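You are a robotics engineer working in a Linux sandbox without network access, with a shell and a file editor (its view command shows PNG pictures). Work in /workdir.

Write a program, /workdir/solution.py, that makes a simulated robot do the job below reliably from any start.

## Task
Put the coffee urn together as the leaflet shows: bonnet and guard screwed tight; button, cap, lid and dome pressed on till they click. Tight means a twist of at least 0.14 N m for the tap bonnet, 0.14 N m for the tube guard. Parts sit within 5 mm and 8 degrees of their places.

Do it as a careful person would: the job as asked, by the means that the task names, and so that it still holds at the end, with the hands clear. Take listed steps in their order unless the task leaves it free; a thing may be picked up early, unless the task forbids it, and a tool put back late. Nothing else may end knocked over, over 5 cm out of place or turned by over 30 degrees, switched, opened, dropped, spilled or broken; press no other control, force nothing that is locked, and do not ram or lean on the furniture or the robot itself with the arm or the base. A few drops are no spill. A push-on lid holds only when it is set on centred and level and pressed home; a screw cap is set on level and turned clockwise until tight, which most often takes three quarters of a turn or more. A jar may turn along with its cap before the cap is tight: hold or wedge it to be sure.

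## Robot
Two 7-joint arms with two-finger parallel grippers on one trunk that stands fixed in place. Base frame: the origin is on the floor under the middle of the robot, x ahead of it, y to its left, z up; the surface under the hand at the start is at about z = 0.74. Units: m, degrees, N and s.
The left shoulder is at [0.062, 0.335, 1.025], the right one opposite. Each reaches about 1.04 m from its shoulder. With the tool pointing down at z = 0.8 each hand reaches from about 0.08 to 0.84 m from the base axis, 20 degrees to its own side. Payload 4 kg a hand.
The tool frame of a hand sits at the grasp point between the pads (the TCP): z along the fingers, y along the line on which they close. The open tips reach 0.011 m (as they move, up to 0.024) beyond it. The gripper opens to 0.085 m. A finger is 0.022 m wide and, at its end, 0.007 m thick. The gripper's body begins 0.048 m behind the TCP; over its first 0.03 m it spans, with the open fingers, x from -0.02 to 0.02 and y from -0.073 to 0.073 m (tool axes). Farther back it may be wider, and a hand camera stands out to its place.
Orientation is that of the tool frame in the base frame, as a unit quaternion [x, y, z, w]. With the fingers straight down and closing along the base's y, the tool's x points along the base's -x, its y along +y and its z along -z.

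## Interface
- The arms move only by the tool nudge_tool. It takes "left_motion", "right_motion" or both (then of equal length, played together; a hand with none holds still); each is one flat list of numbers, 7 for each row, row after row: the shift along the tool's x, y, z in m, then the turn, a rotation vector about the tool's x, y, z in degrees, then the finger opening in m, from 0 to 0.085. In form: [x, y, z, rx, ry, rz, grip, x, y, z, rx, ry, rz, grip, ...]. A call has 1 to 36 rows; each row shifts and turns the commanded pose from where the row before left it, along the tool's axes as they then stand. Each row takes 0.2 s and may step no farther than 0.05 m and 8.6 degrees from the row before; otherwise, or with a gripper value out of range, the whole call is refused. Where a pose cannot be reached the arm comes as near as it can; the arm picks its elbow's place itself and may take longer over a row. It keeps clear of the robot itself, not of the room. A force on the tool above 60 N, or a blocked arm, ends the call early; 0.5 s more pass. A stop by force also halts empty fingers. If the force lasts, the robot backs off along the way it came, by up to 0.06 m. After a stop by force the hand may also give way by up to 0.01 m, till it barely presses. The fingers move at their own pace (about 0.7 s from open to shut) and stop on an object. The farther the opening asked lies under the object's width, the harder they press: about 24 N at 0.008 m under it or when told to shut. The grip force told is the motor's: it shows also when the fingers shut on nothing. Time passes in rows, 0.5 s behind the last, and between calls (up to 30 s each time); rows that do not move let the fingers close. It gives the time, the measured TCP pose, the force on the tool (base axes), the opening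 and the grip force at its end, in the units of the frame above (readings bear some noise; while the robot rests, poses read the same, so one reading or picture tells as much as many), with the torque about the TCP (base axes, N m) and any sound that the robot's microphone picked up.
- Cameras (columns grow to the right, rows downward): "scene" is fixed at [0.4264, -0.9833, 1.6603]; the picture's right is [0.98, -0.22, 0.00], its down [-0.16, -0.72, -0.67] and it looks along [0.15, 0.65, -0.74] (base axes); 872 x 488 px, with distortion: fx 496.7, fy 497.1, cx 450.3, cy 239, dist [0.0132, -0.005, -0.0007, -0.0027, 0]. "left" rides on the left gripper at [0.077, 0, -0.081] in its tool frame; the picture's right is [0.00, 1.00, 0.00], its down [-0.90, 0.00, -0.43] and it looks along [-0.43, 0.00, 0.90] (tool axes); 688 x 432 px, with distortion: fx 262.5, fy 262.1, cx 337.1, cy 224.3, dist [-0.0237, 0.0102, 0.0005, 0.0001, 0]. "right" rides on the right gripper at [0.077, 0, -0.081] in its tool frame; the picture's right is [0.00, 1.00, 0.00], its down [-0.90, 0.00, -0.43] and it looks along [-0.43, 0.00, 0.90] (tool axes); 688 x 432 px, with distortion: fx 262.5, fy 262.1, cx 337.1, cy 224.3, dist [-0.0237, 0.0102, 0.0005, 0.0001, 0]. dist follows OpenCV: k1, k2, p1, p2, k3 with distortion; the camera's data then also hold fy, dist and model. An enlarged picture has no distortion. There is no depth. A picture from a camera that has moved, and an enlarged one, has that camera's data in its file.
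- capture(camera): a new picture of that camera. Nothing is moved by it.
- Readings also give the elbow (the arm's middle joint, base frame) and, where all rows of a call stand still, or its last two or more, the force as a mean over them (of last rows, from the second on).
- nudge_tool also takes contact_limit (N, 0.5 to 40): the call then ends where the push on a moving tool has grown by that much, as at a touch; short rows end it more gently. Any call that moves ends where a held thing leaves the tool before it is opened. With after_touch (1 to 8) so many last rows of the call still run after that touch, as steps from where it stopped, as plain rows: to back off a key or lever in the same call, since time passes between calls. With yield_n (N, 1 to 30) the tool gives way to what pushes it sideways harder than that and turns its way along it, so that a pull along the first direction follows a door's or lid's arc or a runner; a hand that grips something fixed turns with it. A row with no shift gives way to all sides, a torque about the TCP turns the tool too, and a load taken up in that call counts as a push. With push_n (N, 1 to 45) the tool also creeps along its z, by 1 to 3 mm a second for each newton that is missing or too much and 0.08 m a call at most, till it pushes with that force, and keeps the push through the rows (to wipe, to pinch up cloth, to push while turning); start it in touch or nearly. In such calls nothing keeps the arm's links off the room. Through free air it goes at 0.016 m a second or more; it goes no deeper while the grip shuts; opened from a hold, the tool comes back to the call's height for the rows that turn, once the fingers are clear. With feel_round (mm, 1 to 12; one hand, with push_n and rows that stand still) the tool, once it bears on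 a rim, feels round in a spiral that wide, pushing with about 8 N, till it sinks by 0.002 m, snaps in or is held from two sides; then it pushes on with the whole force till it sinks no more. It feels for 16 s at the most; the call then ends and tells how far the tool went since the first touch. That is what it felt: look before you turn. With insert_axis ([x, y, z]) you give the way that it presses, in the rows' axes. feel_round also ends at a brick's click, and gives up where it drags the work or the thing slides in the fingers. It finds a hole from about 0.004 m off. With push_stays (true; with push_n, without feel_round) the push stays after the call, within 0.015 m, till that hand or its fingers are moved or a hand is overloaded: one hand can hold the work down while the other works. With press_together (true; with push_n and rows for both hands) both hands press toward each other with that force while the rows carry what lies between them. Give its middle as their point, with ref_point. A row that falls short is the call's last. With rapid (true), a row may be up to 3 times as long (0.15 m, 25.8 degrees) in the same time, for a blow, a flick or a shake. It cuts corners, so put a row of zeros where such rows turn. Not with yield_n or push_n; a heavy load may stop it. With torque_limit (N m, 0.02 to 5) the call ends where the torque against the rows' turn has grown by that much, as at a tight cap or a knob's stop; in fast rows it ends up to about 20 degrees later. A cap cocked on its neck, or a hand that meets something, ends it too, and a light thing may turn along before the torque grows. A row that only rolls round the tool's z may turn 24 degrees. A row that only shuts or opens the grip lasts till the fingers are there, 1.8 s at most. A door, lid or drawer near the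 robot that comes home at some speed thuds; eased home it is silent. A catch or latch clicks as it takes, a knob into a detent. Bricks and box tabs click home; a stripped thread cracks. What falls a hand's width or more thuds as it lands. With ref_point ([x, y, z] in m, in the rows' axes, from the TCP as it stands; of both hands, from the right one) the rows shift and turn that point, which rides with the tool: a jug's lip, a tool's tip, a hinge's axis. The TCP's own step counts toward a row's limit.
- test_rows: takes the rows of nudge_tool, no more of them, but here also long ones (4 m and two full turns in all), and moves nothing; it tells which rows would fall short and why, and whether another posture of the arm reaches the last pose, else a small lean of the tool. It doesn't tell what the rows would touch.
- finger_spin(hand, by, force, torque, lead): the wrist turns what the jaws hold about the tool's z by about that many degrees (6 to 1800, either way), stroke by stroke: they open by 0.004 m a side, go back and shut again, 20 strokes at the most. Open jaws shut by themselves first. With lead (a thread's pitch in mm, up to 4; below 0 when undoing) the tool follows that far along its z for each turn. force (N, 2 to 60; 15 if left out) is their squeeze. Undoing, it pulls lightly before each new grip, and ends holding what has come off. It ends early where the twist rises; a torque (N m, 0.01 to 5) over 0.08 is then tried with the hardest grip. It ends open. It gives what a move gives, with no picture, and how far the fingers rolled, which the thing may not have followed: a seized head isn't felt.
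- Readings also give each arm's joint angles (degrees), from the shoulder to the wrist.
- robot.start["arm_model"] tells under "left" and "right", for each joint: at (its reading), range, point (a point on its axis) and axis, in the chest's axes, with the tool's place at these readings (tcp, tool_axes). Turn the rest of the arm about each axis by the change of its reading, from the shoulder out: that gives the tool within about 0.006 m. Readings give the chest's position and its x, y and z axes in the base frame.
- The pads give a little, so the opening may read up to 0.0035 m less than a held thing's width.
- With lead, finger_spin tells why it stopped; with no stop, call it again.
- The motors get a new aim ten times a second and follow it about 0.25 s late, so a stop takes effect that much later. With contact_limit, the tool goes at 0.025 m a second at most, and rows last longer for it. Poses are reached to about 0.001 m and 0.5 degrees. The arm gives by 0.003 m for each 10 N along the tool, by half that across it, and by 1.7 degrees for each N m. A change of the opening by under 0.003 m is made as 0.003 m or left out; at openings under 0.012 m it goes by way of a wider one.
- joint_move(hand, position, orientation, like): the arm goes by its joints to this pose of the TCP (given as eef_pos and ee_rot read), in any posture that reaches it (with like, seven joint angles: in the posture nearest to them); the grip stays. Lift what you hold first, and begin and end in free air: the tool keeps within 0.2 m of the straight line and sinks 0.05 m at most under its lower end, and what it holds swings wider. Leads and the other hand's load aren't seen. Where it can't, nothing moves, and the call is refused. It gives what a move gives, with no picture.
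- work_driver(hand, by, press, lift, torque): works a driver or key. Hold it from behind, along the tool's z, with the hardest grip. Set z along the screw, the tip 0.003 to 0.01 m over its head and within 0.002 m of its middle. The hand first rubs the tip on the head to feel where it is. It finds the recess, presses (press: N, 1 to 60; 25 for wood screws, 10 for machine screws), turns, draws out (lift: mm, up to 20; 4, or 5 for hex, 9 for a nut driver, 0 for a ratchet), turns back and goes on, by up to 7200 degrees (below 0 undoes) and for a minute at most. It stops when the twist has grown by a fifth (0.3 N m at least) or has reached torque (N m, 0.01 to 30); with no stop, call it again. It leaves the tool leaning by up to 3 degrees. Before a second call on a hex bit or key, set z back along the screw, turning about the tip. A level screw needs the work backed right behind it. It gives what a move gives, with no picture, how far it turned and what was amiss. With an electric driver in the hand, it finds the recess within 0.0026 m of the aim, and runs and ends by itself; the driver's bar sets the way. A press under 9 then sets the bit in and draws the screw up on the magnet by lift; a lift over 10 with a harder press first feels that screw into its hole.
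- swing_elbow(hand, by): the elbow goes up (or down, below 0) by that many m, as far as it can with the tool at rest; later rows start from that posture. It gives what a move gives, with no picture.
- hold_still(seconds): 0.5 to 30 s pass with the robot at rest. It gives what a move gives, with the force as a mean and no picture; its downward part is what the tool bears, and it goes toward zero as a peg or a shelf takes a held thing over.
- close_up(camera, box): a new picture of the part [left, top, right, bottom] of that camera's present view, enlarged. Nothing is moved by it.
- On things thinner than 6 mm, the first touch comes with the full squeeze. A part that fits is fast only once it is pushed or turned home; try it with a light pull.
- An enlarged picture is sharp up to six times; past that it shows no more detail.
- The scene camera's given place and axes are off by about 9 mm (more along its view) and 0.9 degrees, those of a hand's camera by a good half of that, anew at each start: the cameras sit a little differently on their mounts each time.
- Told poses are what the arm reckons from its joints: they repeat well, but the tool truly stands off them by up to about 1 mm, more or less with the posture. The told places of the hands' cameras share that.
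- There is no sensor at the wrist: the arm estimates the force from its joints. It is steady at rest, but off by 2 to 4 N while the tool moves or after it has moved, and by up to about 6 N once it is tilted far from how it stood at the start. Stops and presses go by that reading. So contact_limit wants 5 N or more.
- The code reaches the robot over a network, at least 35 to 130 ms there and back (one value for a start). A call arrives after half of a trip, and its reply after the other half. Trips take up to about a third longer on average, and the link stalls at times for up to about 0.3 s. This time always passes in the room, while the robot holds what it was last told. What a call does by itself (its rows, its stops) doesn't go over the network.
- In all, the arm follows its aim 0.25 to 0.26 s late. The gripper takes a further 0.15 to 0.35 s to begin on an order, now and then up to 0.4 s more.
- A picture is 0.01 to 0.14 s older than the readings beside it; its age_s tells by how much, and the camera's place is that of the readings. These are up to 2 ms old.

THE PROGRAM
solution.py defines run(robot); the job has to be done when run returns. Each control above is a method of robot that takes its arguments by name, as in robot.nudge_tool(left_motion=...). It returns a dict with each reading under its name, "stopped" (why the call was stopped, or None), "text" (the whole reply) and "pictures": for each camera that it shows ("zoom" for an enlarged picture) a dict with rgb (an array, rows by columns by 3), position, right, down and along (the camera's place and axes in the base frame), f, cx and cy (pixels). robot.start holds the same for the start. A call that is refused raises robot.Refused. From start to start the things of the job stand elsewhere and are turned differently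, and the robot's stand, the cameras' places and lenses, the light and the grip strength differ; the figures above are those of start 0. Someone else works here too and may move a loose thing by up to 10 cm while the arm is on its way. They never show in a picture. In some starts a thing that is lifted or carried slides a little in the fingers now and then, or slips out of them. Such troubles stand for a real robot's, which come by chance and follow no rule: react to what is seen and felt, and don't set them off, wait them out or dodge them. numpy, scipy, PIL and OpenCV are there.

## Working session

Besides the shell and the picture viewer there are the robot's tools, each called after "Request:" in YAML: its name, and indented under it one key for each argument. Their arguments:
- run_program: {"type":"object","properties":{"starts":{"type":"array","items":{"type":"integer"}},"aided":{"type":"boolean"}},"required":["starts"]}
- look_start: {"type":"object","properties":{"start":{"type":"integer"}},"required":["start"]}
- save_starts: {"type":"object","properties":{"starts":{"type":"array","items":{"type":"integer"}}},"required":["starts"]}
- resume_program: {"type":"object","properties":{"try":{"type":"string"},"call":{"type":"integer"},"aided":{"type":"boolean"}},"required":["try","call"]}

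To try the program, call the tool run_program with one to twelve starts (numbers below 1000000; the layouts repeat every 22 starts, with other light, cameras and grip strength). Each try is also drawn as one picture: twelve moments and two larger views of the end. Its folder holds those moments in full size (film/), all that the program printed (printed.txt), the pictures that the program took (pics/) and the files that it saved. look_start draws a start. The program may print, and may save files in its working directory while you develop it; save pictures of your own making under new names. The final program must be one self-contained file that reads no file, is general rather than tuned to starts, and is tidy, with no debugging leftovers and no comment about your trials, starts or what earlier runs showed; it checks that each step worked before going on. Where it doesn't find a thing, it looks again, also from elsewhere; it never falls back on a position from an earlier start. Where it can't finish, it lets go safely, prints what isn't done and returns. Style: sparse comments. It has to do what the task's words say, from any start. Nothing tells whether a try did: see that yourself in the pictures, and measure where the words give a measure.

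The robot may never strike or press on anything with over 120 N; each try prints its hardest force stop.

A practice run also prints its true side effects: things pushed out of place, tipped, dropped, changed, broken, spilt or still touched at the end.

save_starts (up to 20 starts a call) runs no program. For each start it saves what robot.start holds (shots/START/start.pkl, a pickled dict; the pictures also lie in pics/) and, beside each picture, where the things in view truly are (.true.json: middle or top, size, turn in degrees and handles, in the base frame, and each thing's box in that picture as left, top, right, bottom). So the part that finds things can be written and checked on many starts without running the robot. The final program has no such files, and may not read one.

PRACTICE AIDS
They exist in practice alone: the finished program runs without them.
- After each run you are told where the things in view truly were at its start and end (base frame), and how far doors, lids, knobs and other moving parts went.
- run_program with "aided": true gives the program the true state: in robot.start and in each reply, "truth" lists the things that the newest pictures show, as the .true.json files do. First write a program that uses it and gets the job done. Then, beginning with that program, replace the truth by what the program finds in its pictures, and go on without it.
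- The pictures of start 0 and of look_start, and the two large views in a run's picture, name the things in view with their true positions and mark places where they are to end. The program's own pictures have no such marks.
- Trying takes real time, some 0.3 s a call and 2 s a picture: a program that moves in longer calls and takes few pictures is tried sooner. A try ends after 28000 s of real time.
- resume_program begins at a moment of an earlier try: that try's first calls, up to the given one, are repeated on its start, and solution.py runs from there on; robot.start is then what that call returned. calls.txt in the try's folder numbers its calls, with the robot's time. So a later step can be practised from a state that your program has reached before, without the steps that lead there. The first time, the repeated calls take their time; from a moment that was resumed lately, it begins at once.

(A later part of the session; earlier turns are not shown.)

```bash
cd /workdir; cat src/c_vision.py
```

```text
# ---------------------------------------------------------------- vision

# Centre and spread of log(R/G), log(B/G) and log(G), each relative to the table's.
COLOURS = {
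    'table': [(0, 0, -0.2), (0.05, 0.07, 0.9)],
    'steel': [(0.18, 0.14, 0.2), (0.055, 0.15, 0.9)],
    'black': [(0.16, 0.14, -1.7), (0.14, 0.22, 1.0)],
    'paper': [(0.2, 0.04, 0.3), (0.07, 0.13, 0.7)],
    'red': [(1.2, 0.05, -0.7), (0.55, 0.25, 1.2)],
    'orange': [(0.58, -0.8, -0.1), (0.09, 0.45, 0.8)],
    'gold': [(0.36, -1.1, -0.4), (0.1, 0.6, 1.3)],
    'wood': [(0.37, -0.22, -0.2), (0.08, 0.14, 0.8)],
    'blue': [(-0.03, 0.2, 0), (0.07, 0.08, 0.7)],
}
SLIDE, SPIN = np.eye(6)[:2], np.eye(6)[5:]
SHADE = {name: index for index, name in enumerate(COLOURS)}


def widened(values, cells):
    return cv2.dilate(np.float32(values), np.ones((2 * int(cells + 0.5) + 1,) * 2, np.uint8))


class View:
    """A picture from a hand's camera, or the prospect of one when rgb is None."""

    def __init__(self, arm, lens, position, axes, opening, rgb=None):
        self.arm, self.rgb, self.told = arm, rgb, (lens['position'], lens['axes'])
        self.f, self.middle, self.size = lens['f'], np.array([lens['cx'], lens['cy']]) - 0.5, lens['size']
        self.remount()
        self.open = np.zeros(self.size[::-1], np.uint8)
        self.open[4:-4, 4:-4] = 1
        margin = 1.2 * MM if arm.calibrated else 7 * MM
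        for low, high in hand_boxes(opening)[:14]:
            self.cover(position + grid(*zip(low - margin, high + margin)) @ axes.T)

    def remount(self):
        position, axes = self.told
        self.eye, self.axes = position + axes @ self.arm.mount[:3], axes @ turn(self.arm.mount[3:])

    def project(self, points):
        seen = (points - self.eye) @ self.axes
        return self.f * seen[..., :2] / np.maximum(seen[..., 2:], 0.005) + self.middle

    def cover(self, points):
        corners = np.int32(np.clip(self.project(points), -20000, 20000))
        cv2.fillConvexPoly(self.open, cv2.convexHull(corners), 0)

    def pixels(self, points):
        spots = np.clip(self.project(points) + 0.5, 0, np.array(self.size) - 1).astype(np.int32)
        return spots[..., 1], spots[..., 0]

    def scale(self, point):
        """Metres per pixel."""
        return max((point - self.eye) @ self.axes[:, 2], 0.03) / self.f

    @cached_property
    def shades(self):
        """For each of the colours, how well each pixel matches it."""
        light = np.log(cv2.GaussianBlur(self.rgb.astype(np.float32), (0, 0), 0.7) + 4)
        hue = np.dstack([light[..., 0] - light[..., 1], light[..., 2] - light[..., 1], light[..., 1]])
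        green = (hue[..., 0] < -0.05) & (hue[..., 1] < -0.1) & (hue[..., 2] > 4)
        hue -= np.median(hue[green], 0) if green.mean() > 0.02 else np.float32([-0.14, -0.23, 5])
        misfit = [np.maximum.reduce([np.abs(channel - m) / s for channel, m, s in zip(cv2.split(hue), *colour)])
                  for colour in COLOURS.values()]
        return np.exp(-2 * np.maximum(np.array(misfit) - 0.8, 0) ** 2).astype(np.float16)

    @cached_property
    def slopes(self):
        lab = cv2.cvtColor(self.rgb.astype(np.float32) / 255, cv2.COLOR_RGB2Lab) * np.float32([1, 1.5, 1.5])
        lab = cv2.GaussianBlur(lab, (0, 0), 0.9)
        return cv2.Sobel(lab, -1, 1, 0) / 8, cv2.Sobel(lab, -1, 0, 1) / 8

    @cached_property
    def grain(self):
        """The direction of edges, as doubled angles, whatever their strength."""
        x, y = self.slopes
        xx, xy, yy = (x * x).sum(2), (x * y).sum(2), (y * y).sum(2)
        return cv2.GaussianBlur(np.dstack([xx - yy, 2 * xy]) / (xx + yy + 2)[..., None], (0, 0), 1.3)

    def outline(self, things, others=(), spacing=5):
        """The visible edge points of things, their image normals, and the share that is visible."""
        step = spacing * self.scale(things[0].centre)
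        points, tangents, own = [], [], 0
        for thing in things:
            p, t = thing.outline(self.eye, step)
            keep = np.ones(len(p), bool)
            for other in things:
                if other is not thing:
                    keep &= ~other.hides(p + unit(self.eye - p) * MM, self.eye)
            points.append(p[keep])
            tangents.append(t[keep])
        points, tangents = np.vstack(points), np.vstack(tangents)
        keep = self.open[self.pixels(points)] > 0
        sight = unit(things[0].centre - self.eye)
        for other in others:
            if norm(np.cross(other.centre - self.eye, sight)) < other.extent + things[0].extent:
                keep &= ~other.hides(points + unit(self.eye - points) * MM, self.eye)
        points, tangents = points[keep], tangents[keep]
        along = unit(self.project(points + tangents * 1e-4) - self.project(points))
        return points, along[:, ::-1] * [1, -1], keep.mean()

    def edges(self, spots, normals, window):
        """The offset to the likeliest edge along each normal, in pixels, and its weight."""
        steps = np.arange(-window - 0.5, window + 0.6, 0.5)
        line = np.float32(spots[:, None] + normals[:, None] * steps[:, None])
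        x, y = (cv2.remap(s, line, None, cv2.INTER_CUBIC, borderMode=cv2.BORDER_REPLICATE) for s in self.slopes)
        nx, ny = normals[:, None, :1], normals[:, None, 1:]
        across, along = norm(x * nx + y * ny), norm(x * ny - y * nx)[:, 1:-1]
        before, peak, after = across[:, :-2], across[:, 1:-1], across[:, 2:]
        merit = (peak > before) * (peak >= after) * (peak > 2 * along) * (peak > 0.6) * peak / (peak + 3)
        best = np.arange(len(spots)), (merit * np.exp(-(steps[1:-1] / window) ** 2)).argmax(1)
        before, peak, after = before[best], peak[best], after[best]
        offset = steps[1:-1][best[1]] + 0.25 * (before - after) / np.minimum(before - 2 * peak + after, -1e-9)
        return np.where(merit[best] > 0, offset, 0), (merit[best] > 0) * peak / (peak + 1.5)

    def agreement(self, spots, normals):
        """For each placing of an outline, how well it lies on edges of the right direction."""
        nx, ny = normals.T
        grain = cv2.remap(self.grain, np.float32(spots), None, cv2.INTER_LINEAR)
        return np.float32((grain[..., 0] * (nx * nx - ny * ny) + grain[..., 1] * 2 * nx * ny).mean(1))

    def likely_shifts(self, points, normals, reach, count):
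        """Image shifts, within reach, that lay an outline on the edges; and how well."""
        radius = max(2, int(reach / self.scale(points.mean(0))))
        steps = np.arange(-radius, radius + 1, 1 + radius // 35)
        shifts, thin = grid(steps, steps), slice(None, None, 1 + len(points) // 200)
        score = self.agreement(self.project(points[thin]) + shifts[:, None], normals[thin])
        peaks = np.flatnonzero(score == widened(score.reshape(len(steps), -1), 2).ravel())
        return shifts[peaks[np.argsort(-score[peaks])[:count]]], score.max()

    def pull(self, points, normals):
        """How far each point's image moves along its normal per metre that the point moves."""
        seen = (points - self.eye) @ self.axes
        inward = -(normals * seen[:, :2]).sum(1) / seen[:, 2]
        return np.c_[normals, inward] @ self.axes.T * self.f / seen[:, 2:]


def robust_solve(slopes, offsets, weights, drift, tolerance):
    """A step, in units of each unknown's prior spread, that outliers do not sway."""
    step, w = np.zeros(len(drift)), weights
    for _ in range(6):
        step = np.linalg.solve(slopes.T @ (slopes * w[:, None]) + np.eye(len(drift)), slopes.T @ (offsets * w) - drift)
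        w = weights / (1 + ((offsets - slopes @ step) / tolerance) ** 2)
    return step


def fit(view, things, freedom, others=(), reach=0.0, pivot=None):
    """Copies of things, moved together onto the picture's edges, and the quality of that fit.

    Each row of freedom is a shift and a turn about the pivot, as large as its expected spread.
    """
    freedom, pivot = np.array(freedom, float), things[0].centre if pivot is None else pivot
    points, normals, _ = view.outline(things, others)
    if len(points) < 12:
        return things, 0.0
    size = view.scale(things[0].centre)
    tolerance = 0.5 + 0.15 * MM / size

    def moved(amount):
        motion = amount @ freedom
        return [thing.turned(pivot, motion[3:], motion[:3]) for thing in things]

    def slopes(p, n):
        pull = view.pull(p, n)
        return np.c_[pull, np.cross(p - pivot, pull)] @ freedom.T

    starts = [np.zeros(len(freedom))]
    for shift in view.likely_shifts(points, normals, reach, 3)[0] if reach else ():
        weights = np.full(len(points), 20 / len(points))
        starts.append(robust_solve(slopes(points, normals), normals @ shift, weights, starts[0], 10))
    best = things, 0.0
    for amount in starts:
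        for window in (5, 4, 3, 2, 2):
            p, n, _ = view.outline(moved(amount), others)
            if len(p) < max(12, len(points) / 3):
                break
            offsets, weights = view.edges(view.project(p), n, window)
            quality = (weights * np.exp(-(offsets / (1.5 * tolerance)) ** 2)).mean()
            weights = weights * 20 / len(p) / tolerance ** 2
            amount = amount + robust_solve(slopes(p, n), offsets, weights, amount, tolerance)
        else:
            if quality > best[1] + 0.01:
                best = moved(amount), quality
    return best


def support(view, thing, quality, others):
    """A fit's quality, weighed by how much of an outline it has to show for it."""
    return (quality - 0.2) * np.sqrt(len(view.outline([thing], others)[0]))


def best_fit(view, guesses, freedom, others, reach, pivot=None):
    """The best fit that any of the ten likeliest guesses at one thing leads to."""
    def promise(guess):
        points, normals, _ = view.outline([guess], others)
        return view.likely_shifts(points, normals, reach, 1)[1] if len(points) > 11 else -1

    fits = [fit(view, [guess], freedom, others, reach, pivot) for guess in sorted(guesses, key=promise)[-10:]]
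    return max(((thing, quality) for (thing,), quality in fits), key=lambda result: support(view, *result, others))


def calibrate(arms, views, things):
    """Adjusts the cameras' mounts and the things' places so that all views agree."""
    spread = np.r_[np.tile([4 * MM] * 3 + [0.008] * 3, len(arms)), [10 * MM] * 2 * len(things)]
    drift = np.zeros(len(spread))
    for window in (None, None, 3, 2.5, 2, 2):
        slopes, offsets, weights = [], [], []
        for view, (index, thing) in product(views, enumerate(things)):
            if not view.open[view.pixels(thing.centre)]:
                continue
            points, normals, share = view.outline([thing], spacing=3)
            if share < 0.7 or len(points) < 12:
                continue
            if window:
                offset, weight = view.edges(view.project(points), normals, window)
            else:
                reach = 0.005 if drift.any() else 0.013
                offset, weight = normals @ view.likely_shifts(points, normals, reach, 1)[0][0], np.ones(len(points))
            pull, slope = view.pull(points, normals), np.zeros((len(points), len(spread)))
            camera, own = 6 * arms.index(view.arm), 6 * len(arms) + 2 * index
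            slope[:, camera:camera + 3] = -pull @ view.axes
            slope[:, camera + 3:camera + 6] = -np.cross(points - view.eye, pull) @ view.axes
            slope[:, own:own + 2] = pull[:, :2]
            slopes.append(slope * spread)
            offsets.append(offset)
            weights.append(weight * 12 / len(points))
        if not slopes:
            raise Setback('the parts are not to be seen')
        step = robust_solve(np.vstack(slopes), np.concatenate(offsets), np.concatenate(weights), drift,
                            0.6 if window else 1.5)
        drift += step
        change = step * spread
        for arm, motion in zip(arms, change[:6 * len(arms)].reshape(-1, 6)):
            arm.mount, arm.calibrated = arm.mount + motion, True
        for thing, motion in zip(things, change[6 * len(arms):].reshape(-1, 2)):
            thing.base = thing.base + np.r_[motion, 0]
        for view in views:
            view.remount()


def colour_match(views, points, colour):
    """The mean match to a colour of each set of points, over the views that show them."""
    total, count = 0, 3.0
    for view in views:
        rows, columns = view.pixels(points)
        shown = view.open[rows, columns]
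        total = total + (view.shades[SHADE[colour], rows, columns] * shown).sum(-1, dtype=np.float32)
        count = count + shown.sum(-1)
    return total / count


def likeness(view, shape, axis, bases):
    """How much the picture looks like the shape, alone on the table, at each base; and if it is in view."""
    axes = axes_along(axis)
    toward = unit(view.eye - bases - axis * shape.height / 2)
    points, normals = (v @ axes.T for v in shape.surface(90))
    facing = toward @ normals.T
    weight = np.maximum(facing, 0)
    if shape.colour == 'steel':
        weight *= np.where(2 * facing * normals[:, 2] > toward[:, 2:], 1, 0.15)  # else it mirrors the table
    rows, columns = view.pixels(bases[:, None] + points)
    shown = weight * view.open[rows, columns]
    inside = (shown * view.shades[SHADE[shape.colour], rows, columns]).sum(1) / (shown.sum(1) + 1e-6)
    visible = shown.sum(1) > 0.7 * weight.sum(1)
    points, normals = (v @ axes.T for v in shape.halo(2 * MM + 1.5 * view.scale(bases.mean(0))))
    rows, columns = view.pixels(bases[:, None] + points)
    shown = np.exp(-(toward @ normals.T / 0.25) ** 2) * view.open[rows, columns]
    around = np.maximum(view.shades[0, rows, columns], 0.4 * (1 - view.shades[SHADE[shape.colour], rows, columns]))
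    return inside * ((shown * around).sum(1) / (shown.sum(1) + 1e-6)) ** 2, visible


def edge_match(views, thing, slack, reach=0.0):
    """How well a thing's outline meets the edges in views that agree within slack, and its best place within reach."""
    step = 1.2 * MM + reach / 25
    steps = np.arange(-int((reach + slack) / step), int((reach + slack) / step) + 1) * step
    shifts, loose, exact, count = grid(steps, steps, [0]), 0, 0, 0.5
    for view in views:
        if view.open[view.pixels(thing.centre)] or thing.shape is BODY:
            points, normals, share = view.outline([thing], spacing=3)
            if share > (0.2 if thing.shape is BODY else 0.6) and len(points) > 11:
                thin = slice(None, None, 1 + len(points) // 150)
                score = view.agreement(view.project(points[thin] + shifts[:, None]), normals[thin])
                loose += np.maximum(widened(score.reshape(len(steps), -1), slack / step).ravel(), 0)
                exact, count = exact + score, count + 1
    if count < 1:
        return 0.0, thing
    best = np.argmax((loose + 0.4 * exact) * (norm(shifts) <= reach))
    return loose[best] / count, Thing(thing.shape, thing.base + shifts[best], thing.axis)


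def scan(views, part, area, slack, known):
    """The best guesses at where a part stands or lies in an area, as (score, thing)."""
    shape, leans = part.shape, part.likely_leans
    step = np.clip(shape.radius / 5, 3 * MM, 6 * MM)
    xs, ys = np.arange(area[0], area[1], step), np.arange(area[2], area[3], step)
    cells = grid(xs, ys, [TABLE])
    anchor = shape.surface(60)[0][:, 2].mean()

    def spread(values, by):
        return widened(values.reshape(len(xs), -1), by / step).ravel()

    vacant = np.all([thing.distance(cells + UP * 3 * MM) > shape.radius / 2 for thing in known], 0)
    guesses = []
    for lean in leans:
        centres = cells + UP * (shape.rest(lean) + anchor * np.cos(np.radians(lean)))
        trust = 0.5 ** sum(norm((cells - place)[:, :2]) < 0.04 for place in part.missed_at[1:])
        if lean == 0 and not part.stands:
            holder = cells[:, None] + heading(np.arange(0, 360, 90.0)) * 0.016 + UP * HOLDER.height
            centres, trust = centres + UP * 0.005, trust * (0.5 + 3 * colour_match(views, holder, 'wood'))
        hint = spread(colour_match(views, centres[:, None], shape.colour), slack + shape.radius / 2) * vacant
        seeds = np.argsort(-hint)[:min(4000, (hint > 0.08).sum())]
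        for yaw in range(0, 360, 15 if shape.height > 0.04 else 30) if 0 < lean < 180 else (0,):
            axis = leaning(yaw, lean)
            bases, total, count = centres - axis * anchor, 0, np.full(len(cells), 0.7)
            for view in views:
                some = seeds[view.open[view.pixels(centres[seeds])] > 0]
                if len(some):
                    score, shown = np.zeros(len(cells)), np.zeros(len(cells), bool)
                    score[some], shown[some] = likeness(view, shape, axis, bases[some])
                    total = total + (0.7 * spread(score * shown, slack) + 0.3 * score) * shown
                    count += shown
            score = total / count * trust
            for _ in range(4 if 0 < lean < 180 else 12):
                best = score.argmax()
                guesses.append((score[best], Thing(shape, bases[best], axis)))
                score[norm(cells - cells[best]) < shape.radius + 0.015] = 0
    guesses = sorted(guesses, key=lambda guess: -guess[0])[:8 + 8 * len(leans)]
    reach = 0.6 * shape.radius
    guesses = [(score, *edge_match(views, thing, slack, reach)) for score, thing in guesses if score > 0.05]
    return sorted(((score * match, thing) for score, match, thing in guesses), key=lambda guess: -guess[0])


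def find_table(views):
    """The table's top as (near, far, right, left)."""
    xs, ys = np.arange(0.2, 1.3, 0.005), np.arange(-1.1, 0.9, 0.005)
    cells = np.c_[grid(xs, ys), np.full(len(xs) * len(ys), TABLE)]
    green = np.uint8(colour_match(views, cells[:, None], 'table') > 0.2).reshape(len(xs), -1)
    _, labels, sizes, _ = cv2.connectedComponentsWithStats(cv2.morphologyEx(green, cv2.MORPH_OPEN, np.ones((7, 7))))
    if len(sizes) < 2:
        raise Setback('the table is not in view')
    top = cells[labels.ravel() == 1 + sizes[1:, cv2.CC_STAT_AREA].argmax()]
    return np.percentile(top[:, :2], [0.5, 99.5], axis=0).T.ravel()


def find_urn(views, area, inside):
    """The urn's foot, from its black base, the colour inside it and its rim."""
    feet = grid(np.arange(area[0] + 0.06, area[1] - 0.06, 0.005), np.arange(area[2], area[3], 0.005), [TABLE])
    ring = heading(np.arange(0, 360, 15.0))
    dark = (colour_match(views, feet[:, None] + ring[::3] * 0.065 + UP * 0.02, 'black')
            * colour_match(views, feet[:, None] + ring[::3] * 0.055 + UP * 0.205, inside))
    keep = np.argsort(-dark)[:3000]
    feet, score, count = feet[keep], 0, 20.0
    for view in views:
        rim = feet[:, None] + ring * 0.07 + UP * 0.205
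        along = unit(view.project(rim + np.cross(UP, ring) * 1e-4) - view.project(rim))
        rows, columns = view.pixels(rim)
        grain, shown = cv2.GaussianBlur(view.grain, (0, 0), 4)[rows, columns], view.open[rows, columns]
        match = grain[..., 0] * (along[..., 1] ** 2 - along[..., 0] ** 2) - grain[..., 1] * 2 * along.prod(-1)
        score, count = score + (match * shown).sum(1), count + shown.sum(1)
    score = score / count * np.sqrt(dark[keep])
    if score.max() < 0.08:
        raise Setback('the urn is not to be seen')
    return edge_match(views, Thing(BODY, feet[score.argmax()]), 0.004, 0.025)[1].base


def tap_bearing(views, foot, tops):
    """The bearing of the tap, from the handles, the pipe and the topmost thing at each site on the pipe."""
    yaws = np.arange(0.0, 360)
    ahead, side = heading(yaws)[:, None], heading(yaws + 90)[:, None]
    pad = grid([-0.013, 0, 0.013], [-0.097, -0.085, 0.085, 0.097])
    score = colour_match(views, foot + ahead * pad[:, :1] + side * pad[:, 1:] + UP * 0.168, 'black')
    score += colour_match(views, foot + ahead * np.linspace(0.13, 0.18, 8)[:, None] + UP * 0.087, 'steel')
    for site, top in tops.items():
        ring = heading(np.arange(0, 360, 60.0)) * 0.005 + UP * (top.base[2] - TABLE + top.shape.height - 0.006)
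        score += colour_match(views, foot + ahead * SITES[site] + ring, top.shape.colour)

    def edges(out):
        things = [Thing(top.shape, foot + out * SITES[site] + UP * (top.base[2] - TABLE)) for site, top in tops.items()]
        things.append(Thing(PIPE, foot + out * 0.07 + UP * 0.087, out))
        return sum(edge_match(views, thing, 0.009)[0] for thing in things)

    return yaws[(score * np.repeat([edges(out) for out in heading(yaws[::4] + 1.5)], 4)).argmax()]


def find_leaflet(views, area):
    """The leaflet, from paper just inside its face's edges and table just outside them."""
    across, up = np.linspace(-1, 1, 7) * (Leaflet.WIDTH / 2 - 0.012), np.linspace(0.01, 0.2, 5)
    face = np.array([(z * Leaflet.SLOPE, y, z) for y in across for z in up if z < 0.02 or abs(y) > 0.19])
    beside = np.array([(-0.012, y, 0) for y in across] + [(0.012, y, 0) for y in across[[0, -1]] * 1.12] * 2)
    feet = grid(np.arange(area[0] + 0.2, area[1] - 0.12, 0.012), np.arange(area[2], area[3], 0.012), [TABLE])
    feet = feet[colour_match(views, feet[:, None] + face[face[:, 1] == 0] + [0.02, 0, 0.035], 'paper') > 0.15]
    best = 0, None
    for yaw in range(-60, 61, 4) if len(feet) else ():
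        axes = turn(UP * np.radians(yaw))
        score = (colour_match(views, feet[:, None] + face @ axes.T, 'paper')
                 * colour_match(views, feet[:, None] + beside @ axes.T, 'table'))
        if score.max() > best[0]:
            best = score.max(), Leaflet(feet[score.argmax()], yaw)
    if not best[0]:
        raise Setback('the leaflet is not to be seen')
    return best[1]
```

```bash
cd /workdir; cat src/d_arm.py src/e_plan.py
```

```text
# ---------------------------------------------------------------- the arms

class Arm:
    """One arm with its camera. pose is measured and aim is commanded; load is a held part in the tool frame."""

    def __init__(self, robot, side):
        self.robot, self.side, self.sign = robot, side, 1 if side == 'left' else -1
        self.shoulder = np.array([0.062, 0.335 * self.sign, 1.025])
        self.park = np.array([0.43, 0.375 * self.sign - 0.045, 1.12, 0, 0])
        self.mount, self.calibrated = np.zeros(6), False
        self.opening, self.part, self.load, self.clicked = 0.085, None, None, False
        self.read(robot.start)
        self.aim, self.aim_axes = self.pose, self.axes
        self.lens = self.lens_of(robot.capture(camera=side)['pictures'][side])
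        self.lens.update(position=(self.lens['position'] - self.position) @ self.axes,
                         axes=self.axes.T @ self.lens['axes'])

    def call(self, control, **arguments):
        reply = getattr(self.robot, control)(**arguments)
        self.read(reply)
        self.clicked |= re.search(r'heard:.*(snap|click)', reply['text']) is not None
        return reply

    def read(self, reply):
        self.position, self.force, self.torque, self.elbow, self.width, self.joints = (
            np.array(reply[f'{self.side}_{name}'])
            for name in ('eef_pos', 'wrist_force', 'torque', 'elbow', 'gripper_width', 'joint angles'))
        self.axes = Rotation.from_quat(reply[f'{self.side}_ee_rot']).as_matrix()
        wound = bearing(self.position - self.shoulder) - self.sign * self.joints[6]
        yaw = wound + wrap(bearing(self.axes[:, 1]) + 90 - wound)
        self.pose = np.r_[self.position, yaw, np.degrees(np.arctan2(self.axes[2, 0], -self.axes[2, 2]))]

    def high_elbow(self, wrists):
        span, along = norm(wrists - self.shoulder)[..., None], unit(wrists - self.shoulder)
        out = np.minimum((span ** 2 + UPPER_ARM ** 2 - FOREARM ** 2) / (2 * span), UPPER_ARM)
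        return self.shoulder + along * out + unit(UP - along * along[..., 2:]) * np.sqrt(UPPER_ARM ** 2 - out ** 2)

    def strain(self, poses):
        """How near each pose is to the arm's limits: up to 0 is easy, 1 is at the limit."""
        _, side, along = np.moveaxis(frames(poses), -1, 0)
        wrists = poses[..., :3] - along * WRIST
        forearm, azimuth = unit(wrists - self.high_elbow(wrists)), bearing(wrists - self.shoulder)
        hinge = unit(np.cross(along, forearm))
        bend = np.degrees(np.arccos((forearm * along).sum(-1)))
        twist = np.degrees(np.arctan2((np.cross(side, hinge) * along).sum(-1), (side * hinge).sum(-1)))
        twist = poses[..., 3] - azimuth + wrap(twist - poses[..., 3] + azimuth)
        span, out = norm(wrists - self.shoulder), norm((wrists - self.shoulder)[..., :2])
        return np.maximum.reduce([(span - 0.66) / 0.058, (0.37 - out) / 0.1, (bend - 95) / 13, (45 - bend) / 25,
                                  (np.abs(twist) - 110) / 40, (np.abs(azimuth) - 60) / 30])

    def follow(self, poses, **options):
        """Moves the aim through the poses; tells whether nothing stopped it."""
        for first in range(0, len(poses), 36):
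            path = np.vstack([self.aim, poses[first:first + 36]])
            axes = np.concatenate([[self.aim_axes], frames(path[1:])])
            shifts = np.einsum('ni,nij->nj', np.diff(path[:, :3], axis=0), axes[:-1])
            turns = Rotation.from_matrix(axes[:-1].transpose(0, 2, 1) @ axes[1:]).as_rotvec(degrees=True)
            rows = np.c_[shifts, turns, np.full(len(shifts), self.opening)].ravel().tolist()
            stopped = self.call('nudge_tool', **{f'{self.side}_motion': rows}, **options)['stopped']
            if stopped and 'contact_limit' not in options:
                self.aim, self.aim_axes = self.pose, self.axes
                return False
            if stopped:
                path = np.vstack([np.linspace(a, b, 20) for a, b in zip(path, path[1:])])
                path = path[[norm((path - self.pose) * [1, 1, 1, 0.003, 0.003]).argmin()]]
            self.aim, self.aim_axes = path[-1], frames(path[-1])
            if stopped:
                return False
        return True

    def go(self, pose, step=0.02, **options):
        return self.follow(between(self.aim, pose, step, 7), **options)

    def reaim(self):
        """In free air the tool stands at its aim, so a gap between them is an error of bookkeeping."""
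        if norm(self.aim[:3] - self.position) > 2 * MM or np.abs(self.aim_axes - self.axes).max() > 0.012:
            self.aim, self.aim_axes = self.pose, self.axes

    def settle(self, pose, within=0.4 * MM):
        """Goes exactly to a pose close by. The arm ignores tiny steps, so each trim comes with a hop."""
        point = self.load.base if self.load else UP * FINGERTIP
        if norm(pose - self.aim) > 1e-6:
            self.follow(np.vstack([between(self.aim, shifted(pose, UP * GAP), 0.012, 7), pose]))
        for _ in range(4):
            miss = pose[:3] + frames(pose) @ point - self.position - self.axes @ point
            if norm(miss * [1, 1, 0.4]) < within:
                return
            self.aim = shifted(self.aim, -miss * (0.6 if norm(miss) < 1.2 * MM else 1))
            self.follow(np.vstack([between(self.aim, shifted(pose, UP * GAP), 0.012, 7), pose]))
        if norm(miss) > 2 * MM:
            raise Setback(f'the {self.side} hand falls short of its place')

    def rise(self, by, step=0.012, **options):
        return self.go(shifted(self.aim, UP * by), step, **options)

    def sink(self, by, step=0.002, force=6):
        """Feels its way down; tells whether it got there untouched."""
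        return by <= 0 or self.rise(-by, step, contact_limit=force)

    def grip(self, opening):
        self.opening = float(np.clip(opening, 0, 0.085))
        self.call('nudge_tool', **{f'{self.side}_motion': [0] * 6 + [self.opening]})

    def lift_elbow(self):
        sag = float(self.high_elbow(self.position - self.axes[:, 2] * WRIST)[2] - self.elbow[2])
        if sag > 0.015:
            with suppress(self.robot.Refused):
                self.call('swing_elbow', hand=self.side, by=min(sag + 0.02, 0.3))

    def untangle(self):
        """With the second joint bent backward, the first works against its stop; high up, this swaps them round."""
        if self.joints[1] < 0 and self.position[2] > TABLE + 0.3:
            like = np.r_[wrap(self.joints[:3] * [1, -1, 1] + [180, 0, 180]), self.joints[3:]]
            with suppress(self.robot.Refused):
                self.call('joint_move', hand=self.side, position=self.position.tolist(), like=like.tolist(),
                          orientation=Rotation.from_matrix(self.axes).as_quat().tolist())
                self.aim, self.aim_axes = self.pose, self.axes

    @property
    def holding(self):
        return self.width > self.opening + 2 * MM

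    def hold(self, thing):
        self.load = Thing(thing.shape, (thing.base - self.position) @ self.axes, thing.axis @ self.axes)

    def carried(self, pose=None):
        position, axes = (self.position, self.axes) if pose is None else (pose[:3], frames(pose))
        return Thing(self.load.shape, position + axes @ self.load.base, axes @ self.load.axis)

    def placing(self, place, yaws):
        """The poses, one for each yaw, that bring the load to a thing's place."""
        yaws, pitch = np.atleast_1d(yaws), np.degrees(np.arctan2(self.load.axis[0], -self.load.axis[2]))
        poses = np.c_[np.zeros((len(yaws), 3)), yaws, wrap(pitch - stance(place, yaws))]
        poses[:, :3] = place.base - frames(poses) @ self.load.base
        return poses

    @staticmethod
    def lens_of(picture):
        axes = Rotation.from_matrix(np.array([picture[k] for k in ('right', 'down', 'along')]).T).as_matrix()
        return dict(position=np.array(picture['position']), axes=axes, size=picture['rgb'].shape[1::-1],
                    f=picture['f'], cx=picture['cx'], cy=picture['cy'])

    def prospect(self, pose):
        axes = frames(pose)
        lens = dict(self.lens, position=pose[:3] + axes @ self.lens['position'], axes=axes @ self.lens['axes'])
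        return View(self, lens, pose[:3], axes, self.width)

    def bearings(self, thing):
        """The hand's yaws that suit a grip on the thing."""
        azimuth = bearing(thing.centre - self.shoulder)
        along = wrap(bearing(thing.axis) + np.array([0, 180]) - azimuth)
        return azimuth + (along if thing.lies else np.arange(-150, 151, 15))

    def photograph(self, things=(), margin=0.012):
        """A picture, enlarged to the things if there are any."""
        middle = half = size = np.array(self.lens['size']) / 2
        if things:
            view = self.prospect(self.pose)
            spots = view.project(np.vstack([thing.hull() for thing in things]))
            need = np.ptp(spots, axis=0) / 2 + margin / view.scale(things[0].centre)
            half = size * np.clip((need / size).max(), 1 / 6, 1)
            middle = np.clip((spots.min(0) + spots.max(0)) / 2, half, 2 * size - half)
        box = np.clip(np.r_[middle - half, middle + half], 0, np.tile(2 * size, 2))
        picture = self.robot.close_up(camera=self.side, box=box.tolist())['pictures']['zoom']
        return View(self, self.lens_of(picture), self.position, self.axes, self.width, picture['rgb'])


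# ---------------------------------------------------------------- planning

class Bench:
    """What is known of the table and the things on it, and the moves that this leaves open."""

    def __init__(self, robot):
        self.arms, self.parts = [Arm(robot, 'left'), Arm(robot, 'right')], parts_list()
        self.area = np.array([0.3, 1.0, -0.7, 0.48])
        self.foot = self.yaw = self.leaflet = self.holder = None
        self.mounts, self.trim = {name: Thing(shape, UP * TABLE) for name, shape in MOUNTS.items()}, []
        self.random = np.random.default_rng(1)

    def site(self, name, height=TABLE):
        return np.r_[(self.foot + heading(self.yaw) * SITES[name])[:2], height]

    def berth(self, part, height):
        return Thing(part.shape, self.site(part.site, height))

    def set_urn(self, foot, yaw):
        self.foot, self.yaw = np.r_[foot[:2], TABLE], yaw
        ahead = heading(yaw)
        self.mounts = {name: Thing(shape, self.site(name)) for name, shape in MOUNTS.items()}
        self.trim = [Thing(PIPE, self.foot + ahead * 0.07 + UP * 0.087, ahead),
                     *(Thing(HANDLE, self.foot + heading(yaw + side) * 0.08) for side in (-90, 90))]
        for part in self.parts:
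            if part.fitted:
                part.base, part.axis = self.site(part.site, part.base[2]), UP

    def stack(self, site):
        return [self.mounts[site]] + [part for part in self.parts if part.fitted and part.site == site]

    def solids(self, *without):
        things = [*self.mounts.values(), *self.trim] if self.foot is not None else []
        things += [self.holder] * (self.holder is not None) + [part for part in self.parts if part.base is not None]
        return [thing for thing in things if not any(thing is other for other in without)]

    def inset(self, points):
        """How far inside the table's edges each point lies."""
        x, y = points[..., 0], points[..., 1]
        return np.minimum.reduce([x - self.area[0], self.area[1] - x, y - self.area[2], self.area[3] - y])

    def clearance(self, arm, poses, opening, load=None, without=None):
        """For each pose, the gap that the hand and its load keep to everything else."""
        own = hand_points(round(float(opening), 3))
        margin = np.interp(-own[:, 2], [0, 0.06, 0.17], [0, 0.005, 0.015])
        if load:
            skin = load.base + load.shape.surface(200)[0] @ axes_along(load.axis).T
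            own, margin = np.vstack([own, skin]), np.r_[margin, np.zeros(len(skin))]
        points = (np.float32(poses[:, None, :3]) + np.float32(own) @ np.float32(frames(poses)).mT).reshape(-1, 3)
        x, y, z = points.T.copy()
        gaps = np.minimum.reduce([0.6 * (z - TABLE), self.area[1] - x, self.area[3] - y])
        other = self.arms[arm is self.arms[0]]
        for thing in filter(None, [*self.solids(without), self.leaflet,
                                   Thing(PARKED_HAND, other.park[:3] - UP * 0.03)]):
            (cx, cy, cz), reach = thing.centre.tolist(), float(thing.extent) + 0.04
            near = np.flatnonzero((np.abs(x - cx) < reach) & (np.abs(y - cy) < reach) & (z < cz + reach))
            gaps[near] = np.minimum(gaps[near], thing.distance(points[near]))
        return np.minimum((gaps.reshape(len(poses), len(own)) - margin).min(1), 0.04)

    def headroom(self, arm, poses):
        """The clearance in transit, which also keeps a load over the table and off the open urn."""
        gaps = self.clearance(arm, poses, max(arm.opening, arm.width), arm.load)
        if arm.load:
            centres = poses[:, :3] + frames(poses) @ arm.load.centre
            gaps = np.minimum(gaps, self.inset(centres) + 0.02)
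            if arm.part.site != 'well':
                gaps = np.minimum(gaps, norm((centres - self.foot)[:, :2]) - 0.07)
        return gaps

    def route(self, arm, goal):
        """Waypoints to the goal: the shortest free way through a random map of poses."""
        ends = np.array([arm.pose, goal])
        room, strain = self.headroom(arm, ends), max(1, arm.strain(ends).max() + 0.1)

        def free(poses):
            away = norm(poses[:, None, :3] - ends[:, :3])
            need = np.minimum((room - 0.0015 - 0.2 * np.abs(room) + 0.2 * np.maximum(away - 0.02, 0)).min(1), 0.023)
            return (arm.strain(poses) < strain) & (self.headroom(arm, poses) > need)

        if free(between(*ends, 0.012, 5)).all():
            return [goal]
        for count in (200, 600):
            nodes = ends[0] + self.random.uniform(0, 1, (count, 1)) * (ends[1] - ends[0])
            nodes += self.random.normal(0, 1, nodes.shape) * [0.09, 0.09, 0, 30, 12] * (count / 200) ** 0.4
            nodes[:, 2] = self.random.uniform(TABLE + 0.1, TABLE + 0.42, count)
            nodes = np.vstack([*(shifted(ends, UP * h) for h in (0.03, 0.06, 0.1, 0.16, 0.24)), nodes])
            nodes = np.vstack([ends, nodes[(np.abs(nodes[:, 4]) < 60) & free(nodes)]])
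            apart = nodes[:, None] - nodes
            lengths, checked = np.hypot(norm(apart[..., :3]), norm(apart[..., 3:]) / 250) + 0.02, set()
            for _ in range(count * 2):
                total, before = dijkstra(lengths, indices=1, return_predecessors=True)
                if np.isinf(total[0]):
                    break
                path = [0]
                while path[-1] != 1:
                    path.append(before[path[-1]])
                for a, b in set(zip(path, path[1:])) - checked:
                    if not free(between(nodes[a], nodes[b], 0.012, 5)).all():
                        lengths[a, b] = lengths[b, a] = 0
                        break
                    checked.add((a, b))
                else:
                    return nodes[path[1:]]
        raise Setback(f'the {arm.side} hand finds no free way')

    def descents(self, arm, poses, rise, opening, without=None):
        """The cost of coming down on each pose from this far above; infinite where that fails."""
        rise = np.broadcast_to(rise, len(poses))[:, None] * [0, 0, 1, 0, 0]
        strain = np.maximum(arm.strain(poses), arm.strain(poses + rise))
        gaps = np.where((strain < 1) & (poses[:, 4] > -52) & (poses[:, 4] < 64), 0.04, 0)
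        for share in (0, 0.3, 0.65, 1):
            ok = gaps > 1.2 * MM
            gaps[ok] = np.minimum(gaps[ok], self.clearance(arm, (poses + rise * share)[ok], opening, without=without))
        twist = poses[:, 3] - bearing(poses[:, :3] - arm.shoulder)
        cost = (np.where(poses[:, 4] > 0, poses[:, 4] / 35, poses[:, 4] / 25) ** 2 + (twist / 170) ** 2
                + 1.5 * np.maximum(strain, 0) ** 2 + 2 * np.exp(-gaps / 0.004)
                + (np.maximum(-arm.sign * poses[:, 1] - 0.05, 0) / 0.12) ** 2)
        return np.where(gaps > 1.2 * MM, cost, np.inf)

    def grasps(self, arm, part, thing, rise=None):
        """For each pitch of the part in the hand, the best (cost, pose) to grip it in the thing's place."""
        poses = grid([0], [0], [0], arm.bearings(thing), np.arange(-50, 61, 10))
        pitches = wrap(poses[:, 4] + 90 * np.round(stance(thing, poses[:, 3]) / 90))
        poses = part.gripping(thing, poses)
        rise = self.hover_height(thing, poses) if rise is None else rise
        costs = self.descents(arm, poses, rise, part.width + 0.012, part) + 3 * (np.abs(pitches) > 90)
        order = np.argsort(-costs)
        return {int(pitches[i]): (costs[i], poses[i]) for i in order if np.isfinite(costs[i])}

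    @staticmethod
    def hover_height(thing, poses):
        tips = poses[..., 2] - FINGERTIP * np.cos(np.radians(poses[..., 4]))
        return np.maximum(thing.hull()[:, 2].max() + 0.025 - tips, 0.04)

    def rests(self, part, lying):
        """Ways for the part to stand, or also to lie, at free places that are handy for the arms."""
        cells = grid(np.arange(*self.area[:2], 0.02), np.arange(*self.area[2:], 0.02), [TABLE + 0.01])
        room = self.inset(cells) - 0.02
        for thing in self.solids(part):
            room = np.minimum(room, norm((cells - thing.centre)[:, :2]) - thing.shape.radius
                              - thing.lies * thing.shape.height / 2)
        room = np.minimum(room, self.leaflet.distance(cells)) - max(part.shape.radius, part.shape.height / 3)
        spans = np.array([norm((cells - arm.shoulder)[:, :2]) for arm in self.arms])
        merit = np.minimum(room, 0.06) * 4 - np.abs(spans - 0.48).min(0) - 0.2 * spans.max(0)
        merit[room < 0.015] = -np.inf
        found = []
        while len(found) < 5 and np.isfinite(merit.max()):
            found.append(cells[merit.argmax()] - UP * 0.01)
            merit[norm(cells - found[-1]) < 0.1] = -np.inf
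        poses = [(0, 0)] * part.stands + [(yaw, part.lying) for yaw in range(0, 360, 45) if lying and part.lying]
        return [resting(part.shape, spot, *pose) for spot in found for pose in poses]

    def plan(self, part):
        """The first carry of the cheapest way to the urn: arm, grip pose, the place to set down and its pose."""
        places = [part, self.berth(part, part.release)]
        rises = [None, part.clear + 0.015 - part.release]
        options = []
        for relay in (False, True):
            places += self.rests(part, part.lean > 45) if relay else []
            options += [{(arm, pitch): option for arm in self.arms
                         for pitch, option in self.grasps(arm, part, place, (rises + [None])[min(i, 2)]).items()}
                        for i, place in enumerate(places) if i >= len(options)]
            costs, carries = np.zeros((len(places),) * 2), {}
            for (i, here), (j, there) in product(enumerate(options), repeat=2):
                common = [key for key in here if key in there]
                if common and i != j:
                    key = carries[i, j] = min(common, key=lambda k: here[k][0] + there[k][0])
                    costs[i, j] = 2 + here[key][0] + there[key][0] * (1.5 + there[key][0] if j == 1 else 1)
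            total, before = dijkstra(costs.T, indices=1, return_predecessors=True)
            if total[0] < (np.inf if relay else 6):
                stop, key = before[0], carries[0, before[0]]
                return key[0], options[0][key][1], places[stop] if stop > 1 else None, options[stop][key][1]
        part.lose(part.centre)
        raise Setback(f'no hand can bring the {part.name} to the urn')

    def lay_by(self, arm):
        """The easiest place on the table for the load as it is held, and the pose for it."""
        options = []
        for place in self.rests(arm.part, True):
            poses = arm.placing(place, arm.bearings(place))
            costs = self.descents(arm, poses, 0.04, arm.part.width + 0.010) + 3 * place.lies
            options.append((costs.min(), place, poses[costs.argmin()]))
        cost, place, pose = min(options, key=lambda option: option[0], default=(np.inf, None, None))
        if np.isinf(cost):
            raise Setback(f'there is no room to put the {arm.part.name} down')
        return place, pose

    def approach(self, arm, yaw):
        """The best pose, near this yaw, for the load to hang over its site."""
        part, twists = arm.part, np.arange(-90, 91, 7.5)
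        poses, rise = arm.placing(self.berth(part, part.release), yaw + twists), part.clear + 0.015 - part.release
        costs = self.descents(arm, poses, rise, part.width + 0.010) + np.abs(twists) / 400
        if np.isinf(costs.min()):
            raise Setback(f'the hand has no room to fit the {part.name}')
        return shifted(poses[costs.argmin()], UP * rise)

    def lowest(self, arm, part, yaw):
        """How low the load can be brought at its site with room left for the hand."""
        for height in np.arange(part.seat, part.release, 0.004):
            pose = arm.placing(self.berth(part, height), yaw)
            if self.clearance(arm, pose, part.width + 0.010)[0] > GAP:
                return height
        return part.release

    def sweep(self, part, start, end, tilt):
        """Poses that grip a part on its thread, from one yaw to another."""
        yaws = np.linspace(start, end, int(abs(end - start) / 7.51) + 2)
        return part.gripping(self.berth(part, part.seat + GAP), grid([0], [0], [0], yaws, [tilt]))

    def stroke(self, part):
        """The arm, first yaw, last yaw and tilt of the best clockwise stroke for screwing a part."""
        best = 0, None
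        for arm, tilt in product(self.arms, range(0, 50, 5)):
            azimuth = bearing(self.site(part.site) - arm.shoulder)
            poses = self.sweep(part, azimuth + 142.5, azimuth - 142.5, tilt)
            costs = self.descents(arm, poses, 0.03, part.width + 0.012, part)
            for run in np.split(np.arange(len(poses)), np.flatnonzero(np.isinf(costs))):
                run = run[np.isfinite(costs[run])]
                if len(run) > 26:
                    run = run[np.convolve(costs[run], np.ones(26), 'valid').argmin():][:26]
                merit = len(run) / (1 + costs[run].mean()) if len(run) > 4 else 0
                if merit > best[0]:
                    best = merit, (arm, *poses[run[[0, -1]], 3], tilt)
        if not best[0]:
            raise Setback(f'no hand has room to turn the {part.name}')
        return best[1]

    def leeway(self):
        """The shortest of the strokes that the screwed parts allow."""
        try:
            return min(start - end for _, start, end, _ in (self.stroke(p) for p in self.parts if p.finish == 'screw'))
        except Setback:
            return 0

    def handier_place(self):
        """A small shift and turn of the urn that leaves more room for screwing."""
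        foot, yaw, best = self.foot, self.yaw, (self.leeway(), None)
        loose = np.vstack([thing.hull() for thing in self.solids(*self.mounts.values(), *self.trim)])
        for arm, pull, swing in product(self.arms, (0.015, 0.03), (0, -10, 10, -20, 20)):
            pull = unit((arm.shoulder - foot) * [1, 1, 0]) * pull
            self.set_urn(foot + pull, yaw + swing)
            if min(mount.distance(loose).min() for mount in self.mounts.values()) > 0.012:
                merit = min(self.leeway(), 90) - norm(pull) * 300 - abs(swing) / 2
                best = max(best, (merit, (pull, swing)), key=lambda option: option[0])
        self.set_urn(foot, yaw)
        if best[1] is None:
            raise Setback('there is no handier place for the urn')
        return best[1]

    def viewpoint(self, arm, things, poses, costs):
        """Of the poses, the free one that shows most of the things for its cost."""
        free = (arm.strain(poses) < 1) & (self.headroom(arm, poses) > 0.006)
        best, others = (-np.inf, None), self.solids(*things)
        for index in np.flatnonzero(free)[np.argsort(costs[free])][:40]:
            if 1 - costs[index] > best[0]:
                load = [arm.carried(poses[index])] if arm.load else []
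                share = arm.prospect(poses[index]).outline(things, others + load, 3)[2]
                best = max(best, (share - costs[index], poses[index]), key=lambda option: option[0])
        if best[1] is None:
            raise Setback(f'the {arm.side} hand finds no place to look from')
        return best[1]
```

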